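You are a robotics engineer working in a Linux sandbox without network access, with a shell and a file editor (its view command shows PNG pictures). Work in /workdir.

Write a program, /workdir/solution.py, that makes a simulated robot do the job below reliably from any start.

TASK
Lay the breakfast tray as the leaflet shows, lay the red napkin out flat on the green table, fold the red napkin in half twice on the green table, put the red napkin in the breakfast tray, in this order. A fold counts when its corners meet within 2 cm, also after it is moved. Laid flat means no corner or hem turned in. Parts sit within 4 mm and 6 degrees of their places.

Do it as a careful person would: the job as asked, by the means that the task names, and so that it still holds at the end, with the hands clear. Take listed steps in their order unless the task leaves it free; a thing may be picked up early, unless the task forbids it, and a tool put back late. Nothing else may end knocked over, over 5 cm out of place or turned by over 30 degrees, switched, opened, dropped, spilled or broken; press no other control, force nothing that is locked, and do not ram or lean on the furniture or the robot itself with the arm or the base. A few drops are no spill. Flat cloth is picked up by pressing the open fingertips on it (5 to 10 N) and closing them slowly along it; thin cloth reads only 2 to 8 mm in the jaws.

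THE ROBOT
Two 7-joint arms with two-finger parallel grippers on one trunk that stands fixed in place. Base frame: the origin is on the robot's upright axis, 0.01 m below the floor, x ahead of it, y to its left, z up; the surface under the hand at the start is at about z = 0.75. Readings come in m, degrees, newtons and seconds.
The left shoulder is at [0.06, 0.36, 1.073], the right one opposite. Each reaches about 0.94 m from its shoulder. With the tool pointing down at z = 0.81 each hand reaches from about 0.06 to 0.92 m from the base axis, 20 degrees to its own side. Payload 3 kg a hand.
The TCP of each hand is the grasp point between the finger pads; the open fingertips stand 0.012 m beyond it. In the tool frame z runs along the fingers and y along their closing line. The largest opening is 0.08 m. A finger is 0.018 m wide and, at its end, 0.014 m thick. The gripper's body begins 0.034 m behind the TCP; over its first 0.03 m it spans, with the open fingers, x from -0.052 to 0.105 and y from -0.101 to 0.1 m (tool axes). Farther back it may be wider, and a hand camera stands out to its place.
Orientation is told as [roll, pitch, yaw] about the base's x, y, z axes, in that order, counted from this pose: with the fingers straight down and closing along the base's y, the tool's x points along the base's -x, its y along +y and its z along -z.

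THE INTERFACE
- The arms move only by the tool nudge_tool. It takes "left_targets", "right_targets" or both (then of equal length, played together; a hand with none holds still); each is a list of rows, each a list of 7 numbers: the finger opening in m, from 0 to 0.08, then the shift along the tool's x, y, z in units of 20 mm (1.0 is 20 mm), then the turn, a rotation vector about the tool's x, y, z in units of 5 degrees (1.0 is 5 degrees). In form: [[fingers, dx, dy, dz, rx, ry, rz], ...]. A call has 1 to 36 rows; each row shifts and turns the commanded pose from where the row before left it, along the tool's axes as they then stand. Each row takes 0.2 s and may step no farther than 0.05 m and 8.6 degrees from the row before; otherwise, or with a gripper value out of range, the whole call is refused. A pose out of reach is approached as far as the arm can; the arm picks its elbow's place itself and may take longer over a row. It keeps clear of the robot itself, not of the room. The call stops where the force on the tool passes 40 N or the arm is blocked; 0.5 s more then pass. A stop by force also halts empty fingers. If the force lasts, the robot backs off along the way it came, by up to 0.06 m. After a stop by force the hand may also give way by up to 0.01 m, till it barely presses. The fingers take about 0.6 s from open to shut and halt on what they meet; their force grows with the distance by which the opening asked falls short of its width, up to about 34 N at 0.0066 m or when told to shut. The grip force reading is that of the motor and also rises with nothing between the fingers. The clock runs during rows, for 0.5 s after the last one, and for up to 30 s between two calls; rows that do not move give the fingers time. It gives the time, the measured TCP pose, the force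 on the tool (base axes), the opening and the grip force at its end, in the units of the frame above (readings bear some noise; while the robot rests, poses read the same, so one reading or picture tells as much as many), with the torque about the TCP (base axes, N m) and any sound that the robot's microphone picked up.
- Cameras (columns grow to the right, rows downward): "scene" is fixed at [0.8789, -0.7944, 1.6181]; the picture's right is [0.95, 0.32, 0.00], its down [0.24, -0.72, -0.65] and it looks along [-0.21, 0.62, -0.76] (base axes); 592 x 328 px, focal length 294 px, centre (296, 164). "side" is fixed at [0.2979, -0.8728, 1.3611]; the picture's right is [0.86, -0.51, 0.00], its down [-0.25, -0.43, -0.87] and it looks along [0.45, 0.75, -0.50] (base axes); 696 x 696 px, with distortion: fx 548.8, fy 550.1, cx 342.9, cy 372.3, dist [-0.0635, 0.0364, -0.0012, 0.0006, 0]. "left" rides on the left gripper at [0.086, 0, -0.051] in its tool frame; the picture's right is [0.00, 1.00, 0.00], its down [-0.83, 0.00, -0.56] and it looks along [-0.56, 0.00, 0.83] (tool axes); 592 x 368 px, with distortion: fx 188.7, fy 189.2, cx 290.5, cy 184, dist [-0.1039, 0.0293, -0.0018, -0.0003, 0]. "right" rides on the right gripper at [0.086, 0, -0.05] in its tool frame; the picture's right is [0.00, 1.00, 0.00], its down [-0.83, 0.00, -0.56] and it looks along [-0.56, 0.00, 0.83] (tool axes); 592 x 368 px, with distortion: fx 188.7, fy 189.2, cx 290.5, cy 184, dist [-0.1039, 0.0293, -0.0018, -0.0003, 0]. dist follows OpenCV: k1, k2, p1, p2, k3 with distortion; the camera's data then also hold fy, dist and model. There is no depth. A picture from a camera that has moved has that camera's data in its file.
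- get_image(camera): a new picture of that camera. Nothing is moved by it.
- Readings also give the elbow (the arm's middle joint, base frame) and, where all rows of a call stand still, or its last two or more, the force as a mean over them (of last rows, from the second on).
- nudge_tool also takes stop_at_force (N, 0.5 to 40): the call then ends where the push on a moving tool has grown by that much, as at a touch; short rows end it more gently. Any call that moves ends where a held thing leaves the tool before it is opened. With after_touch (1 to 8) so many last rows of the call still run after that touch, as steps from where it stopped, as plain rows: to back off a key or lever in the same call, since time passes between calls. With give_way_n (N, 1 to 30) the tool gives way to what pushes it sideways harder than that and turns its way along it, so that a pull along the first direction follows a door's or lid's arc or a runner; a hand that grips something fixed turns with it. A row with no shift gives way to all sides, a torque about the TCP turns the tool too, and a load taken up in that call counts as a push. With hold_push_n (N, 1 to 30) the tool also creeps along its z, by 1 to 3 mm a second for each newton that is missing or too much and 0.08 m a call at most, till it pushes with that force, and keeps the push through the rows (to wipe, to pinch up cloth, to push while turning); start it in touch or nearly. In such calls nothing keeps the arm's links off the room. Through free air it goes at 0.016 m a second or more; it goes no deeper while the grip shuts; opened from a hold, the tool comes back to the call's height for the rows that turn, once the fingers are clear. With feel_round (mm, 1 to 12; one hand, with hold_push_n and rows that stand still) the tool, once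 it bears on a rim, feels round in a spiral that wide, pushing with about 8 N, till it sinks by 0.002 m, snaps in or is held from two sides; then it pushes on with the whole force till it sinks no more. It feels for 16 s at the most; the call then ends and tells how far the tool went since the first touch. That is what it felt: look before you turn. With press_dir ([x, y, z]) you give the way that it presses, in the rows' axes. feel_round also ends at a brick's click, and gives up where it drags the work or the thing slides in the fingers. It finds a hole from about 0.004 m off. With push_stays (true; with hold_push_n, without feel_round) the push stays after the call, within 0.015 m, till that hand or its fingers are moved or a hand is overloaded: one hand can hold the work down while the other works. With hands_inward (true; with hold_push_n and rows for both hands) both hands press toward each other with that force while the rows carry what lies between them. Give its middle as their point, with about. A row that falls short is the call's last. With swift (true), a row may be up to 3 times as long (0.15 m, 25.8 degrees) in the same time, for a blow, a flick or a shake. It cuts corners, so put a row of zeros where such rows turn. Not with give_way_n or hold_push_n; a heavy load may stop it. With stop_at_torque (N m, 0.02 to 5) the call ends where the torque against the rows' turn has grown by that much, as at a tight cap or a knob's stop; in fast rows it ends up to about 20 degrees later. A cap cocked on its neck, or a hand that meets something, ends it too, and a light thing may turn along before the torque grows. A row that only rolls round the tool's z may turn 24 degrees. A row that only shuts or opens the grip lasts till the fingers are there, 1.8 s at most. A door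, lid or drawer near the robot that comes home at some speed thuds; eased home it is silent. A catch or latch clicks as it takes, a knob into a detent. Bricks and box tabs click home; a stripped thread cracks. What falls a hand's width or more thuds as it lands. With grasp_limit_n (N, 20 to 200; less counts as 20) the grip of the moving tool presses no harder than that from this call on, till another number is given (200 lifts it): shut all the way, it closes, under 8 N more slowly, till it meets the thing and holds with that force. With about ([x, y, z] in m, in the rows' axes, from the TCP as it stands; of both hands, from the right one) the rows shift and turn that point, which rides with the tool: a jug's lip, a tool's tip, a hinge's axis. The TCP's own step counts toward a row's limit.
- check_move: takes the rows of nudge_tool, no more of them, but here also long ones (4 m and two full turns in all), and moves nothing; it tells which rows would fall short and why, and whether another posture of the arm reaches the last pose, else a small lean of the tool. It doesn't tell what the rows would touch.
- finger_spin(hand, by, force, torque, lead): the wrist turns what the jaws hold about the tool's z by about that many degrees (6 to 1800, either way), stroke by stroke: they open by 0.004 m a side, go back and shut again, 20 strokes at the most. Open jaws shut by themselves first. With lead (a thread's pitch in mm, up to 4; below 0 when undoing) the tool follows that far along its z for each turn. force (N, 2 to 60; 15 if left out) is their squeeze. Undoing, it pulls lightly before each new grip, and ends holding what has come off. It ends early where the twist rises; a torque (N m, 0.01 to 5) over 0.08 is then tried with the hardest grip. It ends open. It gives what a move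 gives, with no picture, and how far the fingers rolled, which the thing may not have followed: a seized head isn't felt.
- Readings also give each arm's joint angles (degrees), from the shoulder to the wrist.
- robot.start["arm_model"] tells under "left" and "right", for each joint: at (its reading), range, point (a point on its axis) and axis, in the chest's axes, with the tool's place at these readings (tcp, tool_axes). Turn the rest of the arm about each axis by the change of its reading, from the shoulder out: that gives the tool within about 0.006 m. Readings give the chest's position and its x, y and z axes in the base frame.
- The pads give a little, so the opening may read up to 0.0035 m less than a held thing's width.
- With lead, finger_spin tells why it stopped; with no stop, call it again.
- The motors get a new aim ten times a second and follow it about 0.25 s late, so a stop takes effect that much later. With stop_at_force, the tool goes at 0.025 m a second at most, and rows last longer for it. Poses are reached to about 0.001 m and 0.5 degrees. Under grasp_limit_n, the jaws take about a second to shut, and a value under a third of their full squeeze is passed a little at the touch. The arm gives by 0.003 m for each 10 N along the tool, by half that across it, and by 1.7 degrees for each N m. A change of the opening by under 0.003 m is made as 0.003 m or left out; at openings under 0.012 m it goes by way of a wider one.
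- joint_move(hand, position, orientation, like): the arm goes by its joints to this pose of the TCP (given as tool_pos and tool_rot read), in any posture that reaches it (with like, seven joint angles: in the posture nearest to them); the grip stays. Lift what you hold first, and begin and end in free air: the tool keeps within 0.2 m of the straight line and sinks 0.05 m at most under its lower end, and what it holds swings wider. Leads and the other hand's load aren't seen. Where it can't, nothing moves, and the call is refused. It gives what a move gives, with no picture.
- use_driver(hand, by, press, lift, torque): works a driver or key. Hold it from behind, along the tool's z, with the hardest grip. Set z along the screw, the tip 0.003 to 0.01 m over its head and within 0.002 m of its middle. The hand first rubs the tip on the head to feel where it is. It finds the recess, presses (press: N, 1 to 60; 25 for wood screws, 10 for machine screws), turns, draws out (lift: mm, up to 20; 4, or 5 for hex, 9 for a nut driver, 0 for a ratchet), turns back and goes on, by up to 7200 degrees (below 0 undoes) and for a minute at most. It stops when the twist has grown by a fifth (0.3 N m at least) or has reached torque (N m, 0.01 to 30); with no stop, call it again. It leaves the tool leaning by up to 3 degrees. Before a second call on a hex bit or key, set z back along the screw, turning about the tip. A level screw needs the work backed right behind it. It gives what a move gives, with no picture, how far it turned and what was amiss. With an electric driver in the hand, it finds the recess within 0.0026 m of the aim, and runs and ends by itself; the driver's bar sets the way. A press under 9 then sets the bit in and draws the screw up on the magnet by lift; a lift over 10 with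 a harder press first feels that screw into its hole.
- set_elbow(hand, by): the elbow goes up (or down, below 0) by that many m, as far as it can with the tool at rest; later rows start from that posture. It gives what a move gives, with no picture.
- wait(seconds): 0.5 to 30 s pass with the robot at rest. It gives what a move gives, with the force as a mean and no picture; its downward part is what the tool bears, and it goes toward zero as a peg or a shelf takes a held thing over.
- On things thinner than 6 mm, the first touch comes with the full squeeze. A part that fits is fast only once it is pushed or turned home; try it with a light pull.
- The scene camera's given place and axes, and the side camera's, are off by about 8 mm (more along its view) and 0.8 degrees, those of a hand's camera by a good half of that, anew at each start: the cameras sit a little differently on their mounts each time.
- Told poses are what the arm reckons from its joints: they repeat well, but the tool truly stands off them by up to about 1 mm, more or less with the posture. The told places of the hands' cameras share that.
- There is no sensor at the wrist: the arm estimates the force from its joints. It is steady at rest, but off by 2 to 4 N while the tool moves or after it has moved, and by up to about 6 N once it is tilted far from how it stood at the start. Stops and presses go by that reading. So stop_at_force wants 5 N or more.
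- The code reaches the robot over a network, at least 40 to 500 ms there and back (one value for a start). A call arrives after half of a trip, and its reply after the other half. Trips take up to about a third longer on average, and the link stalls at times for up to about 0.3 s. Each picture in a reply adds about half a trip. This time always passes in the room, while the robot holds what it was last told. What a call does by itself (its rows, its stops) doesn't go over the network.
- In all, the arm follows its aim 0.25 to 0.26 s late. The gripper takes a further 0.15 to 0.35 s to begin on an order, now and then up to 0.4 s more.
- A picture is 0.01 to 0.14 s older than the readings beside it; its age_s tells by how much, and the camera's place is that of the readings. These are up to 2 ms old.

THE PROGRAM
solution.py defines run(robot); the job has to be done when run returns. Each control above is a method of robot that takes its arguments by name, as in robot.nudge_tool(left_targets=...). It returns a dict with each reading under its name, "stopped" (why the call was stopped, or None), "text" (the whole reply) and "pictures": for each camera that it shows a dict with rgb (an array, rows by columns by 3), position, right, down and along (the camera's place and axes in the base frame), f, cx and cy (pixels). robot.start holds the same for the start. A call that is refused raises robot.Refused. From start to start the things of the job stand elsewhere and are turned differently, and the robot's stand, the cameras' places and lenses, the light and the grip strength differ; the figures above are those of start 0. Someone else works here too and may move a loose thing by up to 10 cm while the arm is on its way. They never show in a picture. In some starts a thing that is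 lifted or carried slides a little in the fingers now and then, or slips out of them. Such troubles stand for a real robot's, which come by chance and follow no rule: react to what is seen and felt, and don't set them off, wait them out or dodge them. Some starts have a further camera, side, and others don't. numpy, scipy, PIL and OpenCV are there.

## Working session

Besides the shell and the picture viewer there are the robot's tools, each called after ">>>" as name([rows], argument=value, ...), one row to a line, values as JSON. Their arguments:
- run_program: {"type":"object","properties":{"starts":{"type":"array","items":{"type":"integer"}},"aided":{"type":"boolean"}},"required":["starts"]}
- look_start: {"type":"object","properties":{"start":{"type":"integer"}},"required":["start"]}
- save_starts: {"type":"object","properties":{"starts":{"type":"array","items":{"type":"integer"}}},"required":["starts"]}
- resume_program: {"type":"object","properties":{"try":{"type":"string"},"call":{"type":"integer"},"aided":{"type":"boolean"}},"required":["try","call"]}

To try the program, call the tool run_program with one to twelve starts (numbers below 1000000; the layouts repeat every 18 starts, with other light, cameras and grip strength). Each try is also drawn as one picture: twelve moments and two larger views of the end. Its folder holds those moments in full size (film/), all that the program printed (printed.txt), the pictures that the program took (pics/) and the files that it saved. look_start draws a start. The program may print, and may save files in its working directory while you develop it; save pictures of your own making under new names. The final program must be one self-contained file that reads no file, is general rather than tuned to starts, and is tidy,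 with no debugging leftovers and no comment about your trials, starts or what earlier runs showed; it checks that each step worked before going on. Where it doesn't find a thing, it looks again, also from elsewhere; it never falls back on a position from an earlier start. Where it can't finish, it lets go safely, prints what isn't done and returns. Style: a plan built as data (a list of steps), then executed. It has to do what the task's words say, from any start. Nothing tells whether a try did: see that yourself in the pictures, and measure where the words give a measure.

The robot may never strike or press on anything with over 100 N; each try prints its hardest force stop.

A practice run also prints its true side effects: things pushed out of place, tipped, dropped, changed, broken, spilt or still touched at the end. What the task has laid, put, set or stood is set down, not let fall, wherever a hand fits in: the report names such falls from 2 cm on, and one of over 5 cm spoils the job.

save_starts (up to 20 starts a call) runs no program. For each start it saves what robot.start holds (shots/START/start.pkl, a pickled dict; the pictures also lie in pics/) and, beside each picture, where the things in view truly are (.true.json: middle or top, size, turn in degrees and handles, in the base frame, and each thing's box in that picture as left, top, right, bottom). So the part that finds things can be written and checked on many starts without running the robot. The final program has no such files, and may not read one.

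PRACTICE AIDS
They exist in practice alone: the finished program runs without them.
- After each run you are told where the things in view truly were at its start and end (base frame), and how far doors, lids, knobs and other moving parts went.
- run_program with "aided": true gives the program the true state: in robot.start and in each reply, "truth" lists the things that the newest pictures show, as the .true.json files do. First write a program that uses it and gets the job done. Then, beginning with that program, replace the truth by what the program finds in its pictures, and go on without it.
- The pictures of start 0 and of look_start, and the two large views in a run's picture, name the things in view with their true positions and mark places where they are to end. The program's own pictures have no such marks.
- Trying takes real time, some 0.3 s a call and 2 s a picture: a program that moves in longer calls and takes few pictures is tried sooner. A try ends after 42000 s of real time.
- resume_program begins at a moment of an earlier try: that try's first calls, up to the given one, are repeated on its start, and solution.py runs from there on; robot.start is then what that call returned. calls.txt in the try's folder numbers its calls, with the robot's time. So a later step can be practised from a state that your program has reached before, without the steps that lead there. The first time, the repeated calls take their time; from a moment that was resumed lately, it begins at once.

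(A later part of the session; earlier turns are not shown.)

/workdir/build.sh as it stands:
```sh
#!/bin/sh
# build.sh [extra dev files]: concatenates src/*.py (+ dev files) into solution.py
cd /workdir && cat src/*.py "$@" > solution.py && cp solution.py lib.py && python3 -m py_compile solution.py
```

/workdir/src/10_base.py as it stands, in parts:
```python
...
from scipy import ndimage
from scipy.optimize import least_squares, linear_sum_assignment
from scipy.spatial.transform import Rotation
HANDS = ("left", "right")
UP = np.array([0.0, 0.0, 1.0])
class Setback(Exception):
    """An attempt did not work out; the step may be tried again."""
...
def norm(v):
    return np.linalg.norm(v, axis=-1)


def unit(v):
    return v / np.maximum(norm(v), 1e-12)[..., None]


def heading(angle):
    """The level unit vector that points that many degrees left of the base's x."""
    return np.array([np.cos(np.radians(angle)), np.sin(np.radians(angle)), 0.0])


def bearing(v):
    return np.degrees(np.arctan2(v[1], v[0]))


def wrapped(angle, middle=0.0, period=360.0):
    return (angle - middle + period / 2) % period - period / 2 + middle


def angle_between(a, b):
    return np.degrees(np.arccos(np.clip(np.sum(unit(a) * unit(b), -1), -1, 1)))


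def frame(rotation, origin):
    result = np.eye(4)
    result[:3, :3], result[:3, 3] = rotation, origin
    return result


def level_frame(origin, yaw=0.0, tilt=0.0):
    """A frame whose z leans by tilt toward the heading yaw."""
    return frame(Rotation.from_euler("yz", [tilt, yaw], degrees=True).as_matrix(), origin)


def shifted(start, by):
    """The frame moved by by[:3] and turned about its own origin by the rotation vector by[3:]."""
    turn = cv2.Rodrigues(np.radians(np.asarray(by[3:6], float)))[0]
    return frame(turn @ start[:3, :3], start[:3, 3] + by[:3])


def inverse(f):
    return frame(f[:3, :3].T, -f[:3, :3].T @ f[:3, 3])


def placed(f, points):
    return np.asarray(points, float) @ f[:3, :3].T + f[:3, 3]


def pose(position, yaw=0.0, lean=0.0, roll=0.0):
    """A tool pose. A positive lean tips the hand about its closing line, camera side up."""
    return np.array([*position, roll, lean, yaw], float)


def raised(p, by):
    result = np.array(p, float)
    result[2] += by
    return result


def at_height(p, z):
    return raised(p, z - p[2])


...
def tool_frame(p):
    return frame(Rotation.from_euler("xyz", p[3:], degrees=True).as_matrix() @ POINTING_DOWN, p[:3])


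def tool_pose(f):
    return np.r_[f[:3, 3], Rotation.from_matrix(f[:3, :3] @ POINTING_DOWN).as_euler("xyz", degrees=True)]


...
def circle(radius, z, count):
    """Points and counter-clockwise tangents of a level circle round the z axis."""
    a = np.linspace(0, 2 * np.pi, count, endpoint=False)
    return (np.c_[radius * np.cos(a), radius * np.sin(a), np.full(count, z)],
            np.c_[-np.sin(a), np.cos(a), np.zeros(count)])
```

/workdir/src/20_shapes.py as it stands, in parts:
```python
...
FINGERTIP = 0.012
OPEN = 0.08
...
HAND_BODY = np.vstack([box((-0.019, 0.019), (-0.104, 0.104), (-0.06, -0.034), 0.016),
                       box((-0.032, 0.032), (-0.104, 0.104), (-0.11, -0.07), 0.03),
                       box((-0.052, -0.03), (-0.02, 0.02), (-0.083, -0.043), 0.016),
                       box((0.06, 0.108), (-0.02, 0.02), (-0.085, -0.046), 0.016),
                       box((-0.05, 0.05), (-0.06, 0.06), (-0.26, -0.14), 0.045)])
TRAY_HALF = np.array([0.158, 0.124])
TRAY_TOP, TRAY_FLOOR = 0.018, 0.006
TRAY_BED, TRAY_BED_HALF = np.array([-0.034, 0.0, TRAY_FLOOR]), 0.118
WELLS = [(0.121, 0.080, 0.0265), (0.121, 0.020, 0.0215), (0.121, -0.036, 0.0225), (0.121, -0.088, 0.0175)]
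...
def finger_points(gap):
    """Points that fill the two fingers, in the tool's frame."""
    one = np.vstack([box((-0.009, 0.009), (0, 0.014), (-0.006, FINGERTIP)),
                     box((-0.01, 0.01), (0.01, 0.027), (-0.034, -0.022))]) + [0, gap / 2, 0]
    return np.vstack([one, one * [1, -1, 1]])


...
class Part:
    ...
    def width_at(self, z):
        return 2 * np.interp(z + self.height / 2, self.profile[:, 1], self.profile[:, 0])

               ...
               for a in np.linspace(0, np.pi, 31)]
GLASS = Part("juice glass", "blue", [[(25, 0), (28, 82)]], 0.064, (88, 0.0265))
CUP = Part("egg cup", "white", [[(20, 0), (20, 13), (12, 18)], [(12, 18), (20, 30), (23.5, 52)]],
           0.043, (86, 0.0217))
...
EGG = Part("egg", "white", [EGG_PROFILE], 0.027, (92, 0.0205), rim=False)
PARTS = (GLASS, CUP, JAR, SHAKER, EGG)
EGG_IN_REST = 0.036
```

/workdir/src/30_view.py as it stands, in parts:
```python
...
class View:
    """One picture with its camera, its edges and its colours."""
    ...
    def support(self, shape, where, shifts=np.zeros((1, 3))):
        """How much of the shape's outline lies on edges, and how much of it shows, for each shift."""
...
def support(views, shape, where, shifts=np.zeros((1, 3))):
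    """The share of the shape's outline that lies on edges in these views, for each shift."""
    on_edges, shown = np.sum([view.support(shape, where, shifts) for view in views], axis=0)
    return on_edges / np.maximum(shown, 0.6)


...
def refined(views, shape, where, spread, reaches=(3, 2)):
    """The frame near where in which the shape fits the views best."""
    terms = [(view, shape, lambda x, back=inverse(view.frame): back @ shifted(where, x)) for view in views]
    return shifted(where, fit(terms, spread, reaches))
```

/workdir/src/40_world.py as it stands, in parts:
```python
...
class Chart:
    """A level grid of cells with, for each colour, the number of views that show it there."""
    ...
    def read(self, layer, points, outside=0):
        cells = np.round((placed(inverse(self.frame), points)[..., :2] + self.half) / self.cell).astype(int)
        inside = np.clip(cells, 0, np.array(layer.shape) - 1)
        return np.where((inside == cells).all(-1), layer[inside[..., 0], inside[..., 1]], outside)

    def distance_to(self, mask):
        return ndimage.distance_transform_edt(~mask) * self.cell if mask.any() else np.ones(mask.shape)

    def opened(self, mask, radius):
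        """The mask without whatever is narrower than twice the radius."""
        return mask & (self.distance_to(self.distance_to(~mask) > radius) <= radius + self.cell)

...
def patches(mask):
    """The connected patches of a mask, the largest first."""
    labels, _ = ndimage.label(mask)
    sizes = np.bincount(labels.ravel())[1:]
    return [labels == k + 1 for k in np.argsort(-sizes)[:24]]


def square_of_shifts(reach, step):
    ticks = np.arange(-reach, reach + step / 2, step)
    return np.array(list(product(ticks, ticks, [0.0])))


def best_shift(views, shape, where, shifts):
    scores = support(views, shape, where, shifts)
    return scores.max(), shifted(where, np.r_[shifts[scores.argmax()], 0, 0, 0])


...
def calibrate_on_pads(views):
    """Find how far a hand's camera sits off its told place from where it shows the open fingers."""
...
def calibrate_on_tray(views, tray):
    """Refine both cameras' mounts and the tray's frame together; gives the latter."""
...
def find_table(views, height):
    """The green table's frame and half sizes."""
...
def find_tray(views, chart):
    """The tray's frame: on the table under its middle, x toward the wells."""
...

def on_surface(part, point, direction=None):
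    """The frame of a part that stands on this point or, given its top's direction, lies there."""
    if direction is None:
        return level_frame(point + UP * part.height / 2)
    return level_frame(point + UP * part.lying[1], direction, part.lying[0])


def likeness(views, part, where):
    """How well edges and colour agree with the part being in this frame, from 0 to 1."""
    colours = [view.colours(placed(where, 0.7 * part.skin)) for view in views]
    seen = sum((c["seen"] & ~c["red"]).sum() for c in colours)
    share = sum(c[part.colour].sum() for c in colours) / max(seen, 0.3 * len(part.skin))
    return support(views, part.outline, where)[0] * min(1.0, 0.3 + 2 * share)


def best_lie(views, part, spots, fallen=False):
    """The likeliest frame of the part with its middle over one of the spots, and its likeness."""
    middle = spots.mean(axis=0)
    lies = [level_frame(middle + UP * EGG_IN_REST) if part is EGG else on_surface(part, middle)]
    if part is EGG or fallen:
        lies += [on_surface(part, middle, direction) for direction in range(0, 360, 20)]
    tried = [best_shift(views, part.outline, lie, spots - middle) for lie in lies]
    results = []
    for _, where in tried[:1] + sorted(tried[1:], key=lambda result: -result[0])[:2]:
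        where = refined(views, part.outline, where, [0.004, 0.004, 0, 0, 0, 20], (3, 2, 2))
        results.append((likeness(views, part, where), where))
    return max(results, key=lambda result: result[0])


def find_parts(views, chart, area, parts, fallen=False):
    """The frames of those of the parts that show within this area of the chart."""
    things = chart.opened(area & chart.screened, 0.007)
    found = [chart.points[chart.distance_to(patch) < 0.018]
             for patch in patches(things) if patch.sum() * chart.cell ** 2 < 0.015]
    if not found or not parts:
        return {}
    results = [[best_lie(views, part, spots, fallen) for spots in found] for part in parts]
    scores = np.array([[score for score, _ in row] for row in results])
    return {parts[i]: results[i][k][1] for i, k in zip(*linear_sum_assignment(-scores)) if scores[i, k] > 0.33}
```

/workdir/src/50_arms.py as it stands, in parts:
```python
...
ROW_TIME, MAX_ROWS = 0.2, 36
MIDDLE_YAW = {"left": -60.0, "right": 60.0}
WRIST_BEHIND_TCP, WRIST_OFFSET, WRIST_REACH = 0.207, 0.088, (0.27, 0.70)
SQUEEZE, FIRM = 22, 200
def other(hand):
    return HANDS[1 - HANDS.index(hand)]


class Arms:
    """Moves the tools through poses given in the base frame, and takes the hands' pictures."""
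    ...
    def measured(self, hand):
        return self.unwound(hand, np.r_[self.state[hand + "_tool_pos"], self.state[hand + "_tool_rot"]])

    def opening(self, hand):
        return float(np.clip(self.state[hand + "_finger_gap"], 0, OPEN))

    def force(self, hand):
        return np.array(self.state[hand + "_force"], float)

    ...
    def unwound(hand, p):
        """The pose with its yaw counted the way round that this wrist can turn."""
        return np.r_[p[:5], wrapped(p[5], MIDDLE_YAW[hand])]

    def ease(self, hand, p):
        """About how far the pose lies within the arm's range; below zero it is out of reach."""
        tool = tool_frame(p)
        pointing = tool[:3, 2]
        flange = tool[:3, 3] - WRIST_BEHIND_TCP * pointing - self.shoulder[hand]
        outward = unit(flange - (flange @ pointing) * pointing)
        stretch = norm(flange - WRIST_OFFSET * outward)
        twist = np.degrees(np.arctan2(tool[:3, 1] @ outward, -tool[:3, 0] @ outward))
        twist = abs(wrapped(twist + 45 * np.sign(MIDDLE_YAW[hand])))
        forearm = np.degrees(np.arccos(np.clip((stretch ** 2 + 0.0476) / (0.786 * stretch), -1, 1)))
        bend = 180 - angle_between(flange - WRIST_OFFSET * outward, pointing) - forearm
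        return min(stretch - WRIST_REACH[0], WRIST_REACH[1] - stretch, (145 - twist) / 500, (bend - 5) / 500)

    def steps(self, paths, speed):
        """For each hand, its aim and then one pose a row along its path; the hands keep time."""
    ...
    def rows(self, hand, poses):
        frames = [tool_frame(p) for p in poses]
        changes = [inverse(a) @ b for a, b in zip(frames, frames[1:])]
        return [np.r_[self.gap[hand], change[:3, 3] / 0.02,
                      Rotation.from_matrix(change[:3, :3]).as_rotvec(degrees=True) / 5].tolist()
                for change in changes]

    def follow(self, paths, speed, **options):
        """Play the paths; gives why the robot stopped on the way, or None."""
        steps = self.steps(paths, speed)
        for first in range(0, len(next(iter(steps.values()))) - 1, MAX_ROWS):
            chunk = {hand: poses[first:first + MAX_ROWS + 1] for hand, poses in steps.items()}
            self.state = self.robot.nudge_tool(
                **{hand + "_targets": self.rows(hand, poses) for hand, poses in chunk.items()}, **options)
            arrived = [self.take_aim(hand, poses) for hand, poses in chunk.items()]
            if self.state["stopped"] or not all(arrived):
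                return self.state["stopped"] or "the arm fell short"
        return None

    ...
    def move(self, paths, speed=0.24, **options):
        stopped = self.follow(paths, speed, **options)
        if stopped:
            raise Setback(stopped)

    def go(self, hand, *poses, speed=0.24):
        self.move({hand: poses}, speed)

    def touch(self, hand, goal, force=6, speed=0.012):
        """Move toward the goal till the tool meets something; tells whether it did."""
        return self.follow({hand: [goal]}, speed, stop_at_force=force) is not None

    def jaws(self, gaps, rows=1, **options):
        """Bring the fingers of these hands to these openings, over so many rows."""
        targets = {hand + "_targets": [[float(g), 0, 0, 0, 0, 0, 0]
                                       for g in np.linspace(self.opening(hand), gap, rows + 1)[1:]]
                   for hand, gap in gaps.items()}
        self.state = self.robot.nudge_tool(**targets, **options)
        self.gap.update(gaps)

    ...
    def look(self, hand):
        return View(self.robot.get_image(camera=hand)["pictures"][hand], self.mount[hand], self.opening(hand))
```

```bash
cd /workdir && python3 - <<'E'
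s=open('src/50_arms.py').read()
s=s.replace("""        bend = 180 - angle_between(flange - WRIST_OFFSET * outward, pointing) - forearm
""","""        bend = angle_between(flange - WRIST_OFFSET * outward, pointing) - forearm - 12
""").replace("(bend - 5) / 500","(bend + 22) / 500")
s=s.replace('''    def follow(self''','''    def can_follow(self, hand, path):
        poses = self.steps({hand: path}, 0.24)[hand]
        poses = poses[np.unique(np.linspace(0, len(poses) - 1, MAX_ROWS).round().astype(int))]
        return "would fall short" not in self.robot.check_move(**{hand + "_targets": self.rows(hand, poses)})["text"]

    def follow(self''')
open('src/50_arms.py','w').write(s)
s=open('src/20_shapes.py').read()
s=s.replace("0.064, (88","0.066, (88")
open('src/20_shapes.py','w').write(s)
s=open('src/40_world.py').read()
s=s.replace("""    found = [chart.points[chart.distance_to(patch) < 0.018]
             for patch in patches(things) if patch.sum() * chart.cell ** 2 < 0.015]
""","""    found = [chart.points[chart.distance_to(patch) < 0.018] for patch in patches(things)[:10]]
""")
s=s.replace("""    if not found or not parts:
        return {}
    results = [[best_lie(views, part, spots, fallen) for spots in found] for part in parts]
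    scores = np.array([[score for score, _ in row] for row in results])
    return {parts[i]: results[i][k][1] for i, k in zip(*linear_sum_assignment(-scores)) if scores[i, k] > 0.33}
""","""    guesses = [(*best_lie(views, part, spots, fallen), part) for part, spots in product(parts, found)]
    frames = {}
    for score, where, part in sorted(guesses, key=lambda guess: -guess[0]):
        if score > LIKELY and part not in frames and all(norm(f[:2, 3] - where[:2, 3]) > 0.032
                                                         for f in frames.values()):
            frames[part] = where
    return frames
""")
s=s.replace("""    return support(views, part.outline, where)[0] * min(1.0, 0.3 + 2 * share)
""","""    return support(views, part.outline, where)[0] * min(1.0, 0.3 + 2 * share)


def is_propped(views, egg):
    \"\"\"Whether there is a rest, and not the bare table, round the foot of an upright egg.\"\"\"
    colours = [view.colours(placed(egg, circle(0.025, 0.014 - EGG_IN_REST, 24)[0])) for view in views]
    return np.mean([c["green"] for c in colours]) < 0.15
""")
s=s.replace("""        results.append((likeness(views, part, where), where))
""","""        if part is not EGG or where[2, 2] < 0.5 or is_propped(views, where):
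            results.append((likeness(views, part, where), where))
""")
s=s.replace('''def on_surface(''','''LIKELY = 0.33


def on_surface(''')
open('src/40_world.py','w').write(s)
s=open('src/10_base.py').read()
s=s.replace(", linear_sum_assignment","")
open('src/10_base.py','w').write(s)
E
cat > src/60_bench.py <<'E'
# ---------------------------------------------------------------- the workplace

SIDE = {"left": 1.0, "right": -1.0}
TALL, LOW, HEAP = 0.28, 0.02, 0.07
OVER_THINGS = 0.13


class Bench:
    """The arms, and what is known of the table and of the things on it."""

    def __init__(self, robot):
        self.robot, self.arms = robot, Arms(robot)
        self.table = self.table_half = self.tray = self.chart = self.heights = None
        self.views, self.parts = [], {}

    @property
    def top(self):
        return self.table[2, 3]

    def get_bearings(self):
        """Find the table and the tray, and calibrate the hands' cameras."""
        arms = self.arms
        if min(arms.gap.values()) < OPEN:
            arms.jaws(dict.fromkeys(HANDS, OPEN))
        first = [arms.look(hand) for hand in HANDS]
        scene = View(self.robot.get_image(camera="scene")["pictures"]["scene"])
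        self.table, self.table_half = find_table(first + [scene], 0.75)
        views = self.look_from_above()
        for pair in zip(first, views):
            calibrate_on_pads(pair)
        self.table, self.table_half = find_table(views, self.top)
        tray = find_tray(views, Chart(views, self.table, self.table_half - 0.02, 0.003))
        for point, yaw, lean in (([0.05, 0, 0.15], 0, 15), ([0.07, 0.07, 0.11], 80, 0)):
            arms.go("right", pose(placed(tray, point), bearing(tray[:, 0]) + yaw, lean))
            views.append(arms.look("right"))
        self.tray = calibrate_on_tray(views, tray)
        if support(views[2:], tray_outline, self.tray)[0] < 0.3:
            raise Setback("the tray could not be measured")
        self.table, self.table_half = find_table(views[:2], self.tray[2, 3])
        self.map_table(views[:2])

    def look_from_above(self, ahead=0.0, aside=0.0, height=0.34):
        x, y = min(self.table[0, 3] - 0.08, 0.56) + ahead, self.table[1, 3] + 0.02 + aside
        self.travel({hand: pose([x - (hand == "right") * max(ahead, 0), y + 0.24 * SIDE[hand], self.top + height],
                                0, 20) for hand in HANDS})
        return [self.arms.look(hand) for hand in HANDS]

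    def survey(self, *standpoint):
        views = self.look_from_above(*standpoint)
        if support(views, tray_border, self.tray)[0] < 0.25:
            self.tray = find_tray(views, Chart(views, self.table, self.table_half - 0.02, 0.003))
            self.tray[2, 3] = self.top
        self.map_table(views)

    def map_table(self, views):
        """Chart the table: how high the tray, the leaflet and other things stand on it."""
        self.views = views
        self.chart = chart = Chart(views, self.table, self.table_half - 0.012, 0.003)
        in_tray = placed(inverse(self.tray), chart.points)
        self.on_tray = (abs(in_tray[..., :2]) < TRAY_HALF + 0.004).all(-1)
        others = ~chart.bare & ~chart.cloth & ~self.on_tray
        self.tall = chart.distance_to(chart.opened(others, 0.05)) < 0.03
        self.tall &= others
        self.fixed = np.select([self.tall, (abs(in_tray - TRAY_BED)[..., :2] < TRAY_BED_HALF).all(-1), self.on_tray,
                                chart.opened(others, 0.006)], [TALL, TRAY_FLOOR, TRAY_TOP, LOW])
        self.note_heights()

    def note_heights(self, without=None):
        """Make the maps of what a hand must stay above: with a narrow and with a wide berth."""
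        heights = self.fixed.astype(np.float32)
        for part, where in sorted(self.parts.items(), key=lambda item: item[0] is not without):
            skin = placed(where, part.skin)
            apart = norm((self.chart.points - where[:3, 3])[..., :2]) - norm((skin - where[:3, 3])[:, :2]).max()
            if part is not without:
                heights[apart < 0] = skin[:, 2].max() - self.top
            elif skin[:, 2].min() < self.top + 0.003:
                heights[(apart < 0.03) & ~self.tall & ~self.on_tray] = 0
        self.heights = [cv2.dilate(heights, cv2.getStructuringElement(cv2.MORPH_ELLIPSE, (n, n))) for n in (3, 7, 13)]

    def clearance(self, points, berth=0):
        return (points[..., 2] - self.top - self.chart.read(self.heights[berth], points)).min()

    def route(self, hand, goal, height):
        """Up, across and down to the goal, in a bow toward the robot if something tall is in the way."""
        start, goal = self.arms.aim[hand], self.arms.unwound(hand, goal)
        up, over = (at_height(p, max(p[2], self.top + height)) for p in (start, goal))
        for bow in (0.0, 0.06, 0.12, 0.2):
            back = np.r_[-bow * self.table[:3, 0], 0, 0, 0]
            way = [up, 0.8 * up + 0.2 * over + back, 0.2 * up + 0.8 * over + back, over]
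            passed = np.vstack([np.linspace(a, b, 8)[1:] for a, b in zip(way, way[1:])])[2:-3]
            if self.heights is None or min(self.clearance(placed(tool_frame(p), HAND_BODY), 1) for p in passed) > 0:
                break
        return way + [goal]

    def travel(self, goals, height=OVER_THINGS, speed=0.24):
        self.arms.move({hand: self.route(hand, goal, height) for hand, goal in goals.items()}, speed)

    def parked(self, hand):
        return pose([0.36, 0.54 * SIDE[hand], self.top + 0.34])

    def send(self, hand, goal, **options):
        """Bring one hand to the goal and the other one out of its way."""
        idle = other(hand)
        if norm(self.arms.aim[idle][:2] - goal[:2]) < 0.3:
            self.travel({idle: self.parked(idle)})
        self.travel({hand: goal, idle: self.parked(idle)}, **options)


E
cat > src/70_parts.py <<'E'
# ---------------------------------------------------------------- laying the tray

# A hold is a way to have a part in the fingers; its slant is the hand's lean against the part's axis.
Hold = namedtuple("Hold", "cost pose")
Transfer = namedtuple("Transfer", "cost hand take give goal")
STANDPOINTS = [(0.0, 0.0, 0.34), (0.1, 0.0, 0.24), (-0.05, 0.12, 0.24), (0.1, 0.14, 0.24), (-0.05, -0.12, 0.3)]
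EGG_IN_CUP = 0.028
HOVER = 0.075


def is_upright(where):
    return where[2, 2] > 0.7


def grip_point(part, where):
    return placed(where, [0, 0, part.grip])


def locate(bench, part):
    """Find the part on the table, from further standpoints and lying down if need be."""
    for tries, standpoint in enumerate(STANDPOINTS):
        bench.survey(*standpoint)
        laid = {p: f for p, f in bench.parts.items() if p is not part and bench.chart.read(bench.on_tray, f[:3, 3])}
        area = bench.chart.distance_to(bench.tall | bench.on_tray) > 0.01
        loose = [p for p in PARTS if p not in laid]
        for fallen in (False, True)[:1 + (tries > 0)]:
            bench.parts = {**laid, **find_parts(bench.views, bench.chart, area, loose, fallen)}
            if part in bench.parts and (tries > 0 or len(bench.parts) == len(PARTS)):
                return
    raise Setback(f"the {part.name} is nowhere to be seen")


def holds(bench, hand, part, where, slants, slack):
    """For each of the slants, the best pose in which the hand fits round the part in this frame."""
    if is_upright(where):
        sides = [(yaw, 0.0) for yaw in bearing(bench.tray[:, 0]) + np.arange(0, 360, 15)]
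    else:
        sides = [(bearing(where[:, 2]), part.lying[0]), (bearing(where[:, 2]) + 180, -part.lying[0])]
    fingers = finger_points(min(2 * part.radius + slack, OPEN))
    point = grip_point(part, where)
    best = {}
    for (yaw, tilt), slant in product(sides, slants):
        lean = slant + tilt
        if not -50 <= lean <= 65:
            continue
        p = bench.arms.unwound(hand, pose(point, yaw, lean))
        tool = tool_frame(p)
        body, tips = placed(tool, HAND_BODY), placed(tool, fingers)
        whole = np.vstack([body, tips])
        if bench.clearance(whole) < 0.004 or placed(inverse(tool) @ where, part.skin)[:, 2].min() < -0.0325:
            continue
        ease = min(bench.arms.ease(hand, p), bench.arms.ease(hand, raised(p, HOVER)))
        if ease < 0:
            continue
        chart = bench.chart
        swept = placed(tool, finger_points(part.width_at(part.grip)))
        cost = (sum(bench.clearance(whole, berth) < 0.004 for berth in (1, 2))
                + 100 * max(0.01 - bench.clearance(body), 0) + 30 * max(0.03 - ease, 0)
                + 6 * chart.read(chart.cloth, np.vstack([tips, swept])).mean() ** 0.5
                + 2 * (chart.read(chart.cloth, body) * (body[:, 2] < bench.top + HEAP)).mean() ** 0.5
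                + abs(lean) / 25 + abs(p[5] - MIDDLE_YAW[hand] / 2) / 300)
        if slant not in best or cost < best[slant].cost:
            best[slant] = Hold(cost, p)
    return best


def cheapest(hand, takes, gives, goal):
    return min((Transfer(takes[s].cost + gives[s].cost, hand, takes[s].pose, gives[s].pose, goal)
                for s in takes if s in gives), key=lambda transfer: transfer.cost, default=None)


def free_spots(bench, part):
    """Bare places on the table that both hands reach, the roomiest first."""
    chart = bench.chart
    taken = np.pad(((bench.heights[0] > 0) | chart.cloth)[1:-1, 1:-1], 1, constant_values=True)
    room, points = chart.distance_to(taken)[::6, ::6], chart.points[::6, ::6]
    roomy = room > part.radius + 0.015
    merits = [min(r, 0.09, *(2 * bench.arms.ease(hand, pose(p + UP * 0.04)) for hand in HANDS))
              - 0.02 * norm(p - bench.tray[:3, 3]) for r, p in zip(room[roomy], points[roomy])]
    spots = []
    for p in points[roomy][np.argsort(merits)[::-1]]:
        if all(norm(p - q) > 0.05 for q in spots):
            spots.append(p)
    return spots[:10]


def plan_transfer(bench, part, goal):
    """The next move of the part: to the goal, or else to a spot from which it can be taken there."""
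    where = bench.parts[part]
    bench.note_heights(without=part)
    slants = range(-140, 160, 5)
    takes = {hand: holds(bench, hand, part, where, slants, 0.03) for hand in HANDS}
    finals = {hand: holds(bench, hand, part, goal, slants if part is EGG else [0], 0.008) for hand in HANDS}
    options = [cheapest(hand, takes[hand], finals[hand], goal) for hand in HANDS]
    if not any(option and option.cost < (9 if part is EGG else 4) for option in options):
        for spot in free_spots(bench, part):
            for direction in range(0, 360, 30) if part is EGG else [None]:
                stop = on_surface(part, spot, direction)
                onward = [cheapest(hand, holds(bench, hand, part, stop, finals[hand], 0.03), finals[hand], goal)
                          for hand in HANDS]
                for hand in HANDS if any(onward) else ():
                    easiest = sorted(takes[hand], key=lambda s: takes[hand][s].cost)
                    if is_upright(stop) == is_upright(where):
                        easiest = easiest[:4]
                    first = cheapest(hand, takes[hand], holds(bench, hand, part, stop, easiest, 0.03), stop)
                    if first:
                        options.append(first._replace(cost=first.cost + min(t.cost for t in onward if t) + 1))
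    for option in sorted(filter(None, options), key=lambda transfer: transfer.cost):
        return option
    raise Setback(f"no hand can take the {part.name} where it is")


def close_in(bench, hand, part, take):
    """Hover over the part till it is seen to stay where it is expected; gives the pose to take it in."""
    arms = bench.arms
    planned = bench.parts[part]
    arms.gap[hand] = min(2 * part.radius + 0.03, OPEN)
    bench.send(hand, raised(take, HOVER))
    for looks in range(4):
        view, before = arms.look(hand), bench.parts[part]
        _, where = best_shift([view], part.outline, before, square_of_shifts(0.015, 0.001))
        where = refined([view], part.outline, where, [0.004, 0.004, 0, 0, 0, 0 if is_upright(where) else 20], (3, 2, 2))
        if likeness([view], part, where) < LIKELY - 0.05 or norm(where[:3, 3] - planned[:3, 3]) > 0.014:
            raise Setback(f"the {part.name} is no longer where it was")
        bench.parts[part] = where
        if looks and norm(where[:3, 3] - before[:3, 3]) < 0.001:
            turn = 0 if is_upright(where) else wrapped(bearing(where[:, 2]) - bearing(planned[:, 2]))
            return pose(grip_point(part, where), take[5] + turn, take[4])
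    raise Setback(f"the {part.name} does not keep still")


def pick_up(bench, hand, part, take):
    """Grip the part; gives its frame in the tool's."""
    arms = bench.arms
    take = close_in(bench, hand, part, take)
    where = bench.parts[part]
    arms.go(hand, at_height(take, placed(where, part.skin)[:, 2].max() + FINGERTIP + 0.006))
    if arms.touch(hand, take, 9, 0.025):
        raise Setback(f"the hand met something on its way down to the {part.name}")
    arms.jaws({hand: 0.0}, grasp_limit_n=SQUEEZE)
    if abs(arms.opening(hand) - part.width_at(part.grip) + 0.001) > 0.005:
        raise Setback(f"the fingers did not close on the {part.name}")
    view = arms.look(hand)
    across = view.tool[:3, 1]
    where = shifted(where, np.r_[across * ((view.tool[:3, 3] - grip_point(part, where)) @ across), 0, 0, 0])
    _, where = best_shift([view], part.outline, where, square_of_shifts(0.005, 0.0005))
    where = refined([view], part.outline, where, [0.002, 0.002, 0, 0, 0, 0 if is_upright(where) else 2])
    return inverse(view.tool) @ where


def check_hold(bench, hand, part, held, view):
    """The part's frame in the tool's, measured anew if it has slid in the fingers."""
    if bench.arms.opening(hand) < 0.015:
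        raise Setback(f"the {part.name} slipped out of the fingers")
    tool = view.tool
    slides = square_of_shifts(0.014, 0.001)[:, [0, 2, 1]] @ tool[:3, :3].T
    _, where = max((best_shift([view], part.outline, tool @ level_frame([0, 0, 0], 0, tilt) @ held, slides)
                    for tilt in range(-18, 19, 3)), key=lambda result: result[0])
    where = refined([view], part.outline, where, [0.003, 0.003, 0.003, 4, 4, 4], (4, 2))
    gain = support([view], part.outline, where)[0] - support([view], part.outline, tool @ held)[0]
    return inverse(tool) @ where if gain > 0.1 else held


def pose_to_put(near, held, goal):
    """The tool pose closest to near that has the held part on the goal's axis, at its place."""
    axis = (tool_frame(near) @ held)[:3, 2]
    turn = unit(np.cross(axis, goal[:3, 2])) * angle_between(axis, goal[:3, 2])
    rotation = shifted(tool_frame(near), np.r_[0, 0, 0, turn])[:3, :3]
    return tool_pose(frame(rotation, goal[:3, 3] - rotation @ held[:3, 3]))


def carry(bench, transfer, part, above):
    """Lift the gripped part, clear of the napkin, and bring it to that far above its goal."""
    arms, chart, hand = bench.arms, bench.chart, transfer.hand
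    start = arms.aim[hand]
    near = chart.cloth & (norm((chart.points - start[:3])[..., :2]) < part.radius + 0.01)
    if near.any():
        away = unit((start[:3] - chart.points[near].mean(axis=0)) * [1, 1, 0])
        arms.go(hand, raised(start, 0.01), start + np.r_[0.03 * away + 0.04 * UP, 0, 0, 0], speed=0.06)
    del bench.parts[part]
    bench.travel({hand: raised(transfer.give, above)}, 0.1 + part.height / 2 + part.grip, 0.2)


def let_go(bench, hand, part):
    arms = bench.arms
    arms.jaws({hand: min(2 * part.radius + 0.009, OPEN)}, rows=3)
    arms.go(hand, raised(arms.aim[hand], HOVER), speed=0.08)


def set_aside(bench, transfer, part, held):
    """Set the held part down on the table."""
    arms, hand = bench.arms, transfer.hand
    carry(bench, transfer, part, 0.03)
    give = pose_to_put(transfer.give, check_hold(bench, hand, part, held, arms.look(hand)), transfer.goal)
    arms.go(hand, raised(give, 0.006), speed=0.08)
    arms.touch(hand, raised(give, -0.006), 5, 0.008)
    let_go(bench, hand, part)
    bench.parts[part] = transfer.goal


def seat(bench, part, place):
    """The frame that the part is to have: in the well of that number, or in that other part."""
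    if isinstance(place, Part):
        return level_frame(bench.parts[place][:3, 3] + UP * EGG_IN_CUP)
    return on_surface(part, placed(bench.tray, [*WELLS[place][:2], TRAY_FLOOR]))


def sight_tray(bench, view):
    """Measure the tray from close by."""
    score, tray = best_shift([view], tray_outline, bench.tray, square_of_shifts(0.006, 0.001))
    if score < 0.15:
        raise Setback("the tray is no longer where it was")
    bench.tray = refined([view], tray_outline, tray, [0.002, 0.002, 0, 0, 0, 0.3])


def insert(bench, transfer, part, held, place):
    """Lower the held part into its place, feeling round a little if it lands on the rim."""
    arms, hand = bench.arms, transfer.hand
    depth = 0.028 if part is EGG else TRAY_TOP - TRAY_FLOOR
    carry(bench, transfer, part, depth + 0.025)
    nudges = [np.zeros(3)] * 2 + [r * heading(a) for r in (0.002, 0.004) for a in range(0, 360, 60)]
    for tries, nudge in enumerate(nudges):
        if tries % 6 < 2:
            view = arms.look(hand)
            held = check_hold(bench, hand, part, held, view)
            sight_tray(bench, view)
        give = pose_to_put(transfer.give, held, seat(bench, part, place)) + np.r_[nudge, 0, 0, 0]
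        arms.go(hand, at_height(give, arms.aim[hand][2]), raised(give, depth + 0.004), speed=0.05)
        arms.touch(hand, raised(give, -0.006), 6, 0.01)
        if arms.measured(hand)[2] < give[2] + 0.006:
            return let_go(bench, hand, part)
        arms.go(hand, raised(give, depth + 0.012), speed=0.05)
    raise Setback(f"the {part.name} does not go into its place")


def is_seated(bench, part, place, hand):
    """Look at the part from two sides, and tell whether it sits straight in its place."""
    arms = bench.arms
    views = [arms.look(hand)]
    sight_tray(bench, views[0])
    goal = seat(bench, part, place)
    for yaw in (0, 80) if part is EGG else ():
        yaw += bearing(bench.tray[:, 0])
        arms.go(hand, pose(goal[:3, 3] + 0.07 * UP - 0.015 * heading(yaw), yaw, -20))
        views.append(arms.look(hand))
    shifts = np.vstack([square_of_shifts(0.008, 0.001) + UP * z for z in np.arange(-0.004, 0.015, 0.002)])
    _, where = best_shift(views, part.outline, goal, shifts)
    tilt = 10 if part is EGG else 2
    where = refined(views, part.outline, where, [0.003, 0.003, 0.003, tilt, tilt, 0], (5, 3, 2))
    if likeness(views, part, where) < 0.2:
        return False
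    bench.parts[part] = where
    miss = where[:3, 3] - goal[:3, 3]
    return norm(miss[:2]) < 0.0035 and abs(miss[2]) < 0.005 and angle_between(where[:3, 2], UP) < 4


def lay_part(bench, part, place):
    """Put the part in its place on the tray, by way of a spot on the table if need be."""
    if part not in bench.parts or not bench.chart.read(bench.on_tray, bench.parts[part][:3, 3]):
        locate(bench, part)
    for _ in range(4):
        goal = seat(bench, part, place)
        transfer = plan_transfer(bench, part, goal)
        held = pick_up(bench, transfer.hand, part, transfer.take)
        if transfer.goal is not goal:
            set_aside(bench, transfer, part, held)
            continue
        insert(bench, transfer, part, held, place)
        if is_seated(bench, part, place, transfer.hand):
            return
        break
    raise Setback(f"the {part.name} does not sit right")


E
cat > dev/debug.py <<'E'

# ======== development only ========
import pickle, time, traceback
np.set_printoptions(precision=4, suppress=True, linewidth=200)
TRUE = dict(zip(PARTS, ['blue juice glass', 'white egg cup', 'small honey jar', 'salt shaker', 'white egg']))
class Spy:
    me = None
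    def __init__(s, robot):
        s.r = robot; s.start = robot.start; s.Refused = robot.Refused; s.n = 0; s.t = 0; s.truth = {}; Spy.me = s; s.last = None; s.pics = {}; s.f = open('log.txt', 'w'); s.t0 = time.time()
    def __getattr__(s, name):
        def call(**kw):
            r = getattr(s.r, name)(**kw); s.n += 1
            if 'time_s' in r: s.t = r['time_s']; s.last = r
            for t in r.get('truth') or []: s.truth[t['name'] + ('_top' if 'top' in t else '')] = t
            ex = [l for l in r['text'].split('\n') if not l.startswith(('left_', 'right_', 'chest', 'time_s', 'left joints', 'right joints', 'taken')) and 'as much as was asked' not in l]
            if ex and name != 'check_move': log('  !', name, str(ex)[:260])
            if name == 'get_image':
                c = kw['camera']; s.pics[s.n] = dict({k: v for k, v in r['pictures'][c].items() if k != 'rgb'}, cam=c, truth=dict(s.truth), read={k: v for k, v in (s.last or {}).items() if k not in ('text', 'truth', 'pictures')})
            return r
        return call
def log(*a):
    print(f'[{Spy.me.n} {Spy.me.t:.0f}s]', *a, file=Spy.me.f, flush=True)
def true_frame(part):
    t = Spy.me.truth.get(TRUE[part])
    return None if t is None else level_frame(t['centre'], t['yaw'] - 90, t['tilt'])
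def fr(f): return None if f is None else f'{(f[:3, 3] * 1e3).round(1)} tilt {angle_between(f[:3, 2], UP):.1f}@{bearing(f[:, 2]):.0f}'
def trace(name, after=None, before=None, owner=None):
    fn = getattr(owner, name) if owner else globals()[name]
    def w(*a, **k):
        if before: log(name, '>', before(*a, **k))
        try: r = fn(*a, **k)
        except Setback as e:
            if not getattr(e, 'seen', 0): log('SETBACK in', name, e); e.seen = 1
            raise
        if after: log(name, after(r, *a, **k))
        return r
    setattr(owner, name, w) if owner else globals().__setitem__(name, w)
def true_held(b, hand, part):
    t = true_frame(part)
    return None if t is None else inverse(tool_frame(b.arms.measured(hand))) @ t
trace('locate', lambda r, b, p: (p.name, [q.name[:5] for q in b.parts], fr(b.parts[p]), fr(true_frame(p))))
trace('plan_transfer', lambda r, b, p, g: (r.hand, round(float(r.cost), 1), r.take.round(3).tolist(), r.give.round(3).tolist(), 'direct' if r.goal is g else 'relay'))
trace('pick_up', lambda r, b, h, p, t: (fr(r), fr(true_held(b, h, p)), b.arms.opening(h)))
trace('check_hold', lambda r, b, h, p, held, v: ('same' if r is held else 'SLID ' + fr(r), fr(true_held(b, h, p)), b.arms.opening(h)))
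trace('touch', lambda r, a, h, g, *x: (r, ((a.measured(h) - g)[:3] * 1e3).round(1).tolist(), a.force(h).tolist()), owner=Arms)
trace('is_seated', lambda r, b, p, pl, h: (bool(r), 'goal', fr(seat(b, p, pl)), 'seen', fr(b.parts.get(p)), 'true', fr(true_frame(p))))
trace('lay_part')
BENCH = []
_init = Bench.__init__
def _keep(self, robot): _init(self, robot); BENCH.append(self)
Bench.__init__ = _keep
def spied(fn):
    def run(robot):
        spy = Spy(robot)
        try: fn(spy)
        except Exception: log(traceback.format_exc()); print(traceback.format_exc()[-400:])
        finally:
            b = BENCH[-1]
            log('END real', round(time.time() - spy.t0))
            pickle.dump(dict(pics=spy.pics, mount={h: (m.told, m.error) for h, m in b.arms.mount.items()}, table=b.table, half=b.table_half, tray=b.tray), open('data.pkl', 'wb'))
    return run
E
cat > dev/r1.py <<'E'
@spied
def run(robot):
    b = Bench(robot); b.get_bearings(); log('top', b.top, Spy.me.truth['green table_top'], fr(b.tray), bearing(b.table[:, 0]))
    for part, place in zip(PARTS, (0, 1, 2, 3, CUP)):
        for k in range(3):
            try: lay_part(b, part, place); break
            except Setback as e:
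                print(e)
                b.arms.jaws(dict.fromkeys(HANDS, OPEN))
E
./build.sh dev/debug.py dev/r1.py
```

```text
(no output)
```

>>> run_program(starts=[0,3,10], aided=true)

```text
start 0: the program ran to its end; ended at 409 s after 187 calls; force stops 0; side effects: none; picture: runs/008_start0/film.png
truly, at the start (base frame, m): blue juice glass middle [0.636, 0.372, 0.791], turned 84.0 degrees; white egg cup middle [0.741, 0.224, 0.776], turned 115.0 degrees; small honey jar middle [0.476, 0.151, 0.773], turned 161.0 degrees; salt shaker middle [0.774, 0.345, 0.782], turned -172.0 degrees; white egg middle [0.527, 0.315, 0.77], turned -96.0 degrees; red napkin middle [0.654, 0.116, 0.771], its own corners [[0.615, 0.212, 0.75], [0.565, 0.089, 0.754], [0.684, -0.049, 0.75], [0.732, 0.235, 0.807]], 33% lying open; green table top [0.765, 0.029, 0.75], turned -89.0 degrees; breakfast tray top [0.586, -0.299, 0.756], turned -89.0 degrees; egg rest middle [0.509, 0.435, 0.757], turned -89.0 degrees; breakfast tray middle [0.62, -0.299, 0.759], turned -89.0 degrees
truly, at the end (base frame, m): blue juice glass middle [0.739, -0.217, 0.797], turned 76.0 degrees; white egg cup middle [0.741, 0.224, 0.776], turned 115.0 degrees; small honey jar middle [0.741, -0.331, 0.779], turned 101.0 degrees; salt shaker middle [0.774, 0.345, 0.782], turned -172.0 degrees; white egg middle [0.527, 0.315, 0.77], turned -96.0 degrees; red napkin middle [0.654, 0.116, 0.771], its own corners [[0.615, 0.212, 0.75], [0.565, 0.089, 0.754], [0.684, -0.049, 0.75], [0.732, 0.235, 0.807]], 33% lying open; green table top [0.765, 0.029, 0.75], turned -89.0 degrees; breakfast tray top [0.586, -0.299, 0.756], turned -89.0 degrees; breakfast tray middle [0.62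, -0.298, 0.759], turned -89.0 degrees; egg rest middle [0.509, 0.435, 0.757], turned -89.0 degrees; breakfast tray leaflet middle [0.965, -0.214, 0.882], turned -88.0 degrees
stopped in row 4 (right hand): the held thing left the tool; the commanded pose is now the measured one
the juice glass does not sit right
no hand can take the egg cup where it is
no hand can take the egg cup where it is
the egg cup is no longer where it was
the honey jar does not sit right
the honey jar does not sit right
no hand can take the salt shaker where it is
no hand can take the salt shaker where it is
no hand can take the salt shaker where it is
  ~~~~~~~~^^^^^^^^^^^^^^^^
  File "solution.py", line 1118, in w
    try: r = fn(*a, **k)
             ~~^^^^^^^^^
  File "solution.py", line 1075, in lay_part
    goal = seat(bench, part, place)
  File "solution.py", line 1017, in seat
    return level_frame(bench.parts[place][:3, 3] + UP * EGG_IN_CUP)
                       ~~~~~~~~~~~^^^^^^^
KeyError: <<run_path>.Part object at 0x7ff3e7fc1f90>

start 3: the program ran to its end; ended at 338 s after 181 calls; force stops 0; side effects: none; picture: runs/008_start3/film.png
truly, at the start (base frame, m): blue juice glass middle [0.718, 0.259, 0.786], turned -34.0 degrees; white egg cup middle [0.408, 0.208, 0.771], turned -177.0 degrees; small honey jar middle [0.521, 0.165, 0.768], turned 128.0 degrees; salt shaker middle [0.303, 0.174, 0.777], turned 156.0 degrees; white egg middle [0.591, 0.225, 0.765], turned -167.0 degrees; red napkin middle [0.551, -0.111, 0.767], its own corners [[0.526, 0.005, 0.765], [0.463, -0.12, 0.748], [0.529, -0.16, 0.769], [0.643, -0.103, 0.745]], 26% lying open; green table top [0.6, -0.063, 0.745], turned -87.0 degrees; breakfast tray top [0.432, -0.397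, 0.751], turned -87.0 degrees; breakfast tray leaflet middle [0.792, -0.306, 0.877], turned -89.0 degrees; breakfast tray middle [0.466, -0.395, 0.754], turned -87.0 degrees
truly, at the end (base frame, m): blue juice glass middle [0.583, -0.312, 0.792], turned -35.0 degrees; white egg cup middle [0.586, -0.371, 0.777], turned -123.0 degrees; small honey jar middle [0.588, -0.426, 0.774], turned 144.0 degrees; salt shaker middle [0.59, -0.479, 0.783], turned 167.0 degrees; white egg middle [0.586, -0.371, 0.815], turned 150.0 degrees; red napkin middle [0.551, -0.111, 0.767], its own corners [[0.526, 0.005, 0.765], [0.463, -0.12, 0.748], [0.529, -0.16, 0.769], [0.643, -0.103, 0.745]], 26% lying open; green table top [0.6, -0.063, 0.745], turned -87.0 degrees; breakfast tray top [0.432, -0.397, 0.751], turned -87.0 degrees; breakfast tray middle [0.466, -0.396, 0.754], turned -87.0 degrees; breakfast tray leaflet middle [0.792, -0.306, 0.877], turned -89.0 degrees; egg rest middle [0.331, 0.334, 0.752], turned -87.0 degrees
the egg does not go into its place
no hand can take the egg where it is
no hand can take the egg where it is

start 10: the program ran to its end; ended at 345 s after 252 calls; force stops 0; side effects: none; picture: runs/008_start10/film.png
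truly, at the start (base frame, m): blue juice glass middle [0.653, 0.185, 0.779], turned -46.0 degrees; white egg cup middle [0.465, 0.211, 0.764], turned 55.0 degrees; small honey jar middle [0.385, 0.039, 0.761], turned -172.0 degrees; salt shaker middle [0.368, 0.197, 0.77], turned -148.0 degrees; white egg middle [0.635, 0.03, 0.758], turned 80.0 degrees; red napkin middle [0.472, -0.13, 0.76], its own corners [[0.403, -0.066, 0.739], [0.387, -0.183, 0.742], [0.461, -0.231, 0.75], [0.555, -0.049, 0.739]], 27% lying open; green table top [0.563, -0.142, 0.738], turned -91.0 degrees; breakfast tray top [0.371, -0.462, 0.744], turned -91.0 degrees; breakfast tray leaflet middle [0.754, -0.312, 0.871], turned -90.0 degrees; egg rest middle [0.323, 0.274, 0.745], turned -91.0 degrees; breakfast tray middle [0.405, -0.463, 0.747], turned -91.0 degrees
truly, at the end (base frame, m): blue juice glass middle [0.526, -0.373, 0.785], turned -46.0 degrees; white egg cup middle [0.526, -0.42, 0.783], turned 70.0 degrees; small honey jar middle [0.527, -0.489, 0.767], turned 40.0 degrees; salt shaker middle [0.528, -0.533, 0.781], turned -96.0 degrees; white egg middle [0.635, 0.03, 0.758], turned 80.0 degrees; red napkin middle [0.472, -0.13, 0.76], its own corners [[0.403, -0.066, 0.739], [0.387, -0.183, 0.742], [0.461, -0.231, 0.75], [0.555, -0.049, 0.739]], 27% lying open; green table top [0.563, -0.142, 0.738], turned -91.0 degrees; breakfast tray top [0.372, -0.455, 0.744], turned -90.0 degrees; breakfast tray middle [0.406, -0.455, 0.747], turned -90.0 degrees; breakfast tray leaflet middle [0.754, -0.312, 0.871], turned -90.0 degrees; egg rest middle [0.323, 0.274, 0.745], turned -91.0 degrees
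the juice glass does not sit right
the juice glass does not sit right
the juice glass does not sit right
the egg cup does not sit right
the egg cup does not sit right
the egg cup does not go into its place
the honey jar does not sit right
the salt shaker does not sit right
  ~~~~~~~~^^^^^^^^^^^^^^^^
  File "solution.py", line 1118, in w
    try: r = fn(*a, **k)
             ~~^^^^^^^^^
  File "solution.py", line 1075, in lay_part
    goal = seat(bench, part, place)
  File "solution.py", line 1017, in seat
    return level_frame(bench.parts[place][:3, 3] + UP * EGG_IN_CUP)
                       ~~~~~~~~~~~^^^^^^^
KeyError: <<run_path>.Part object at 0x7f0aa1db1f90>
```

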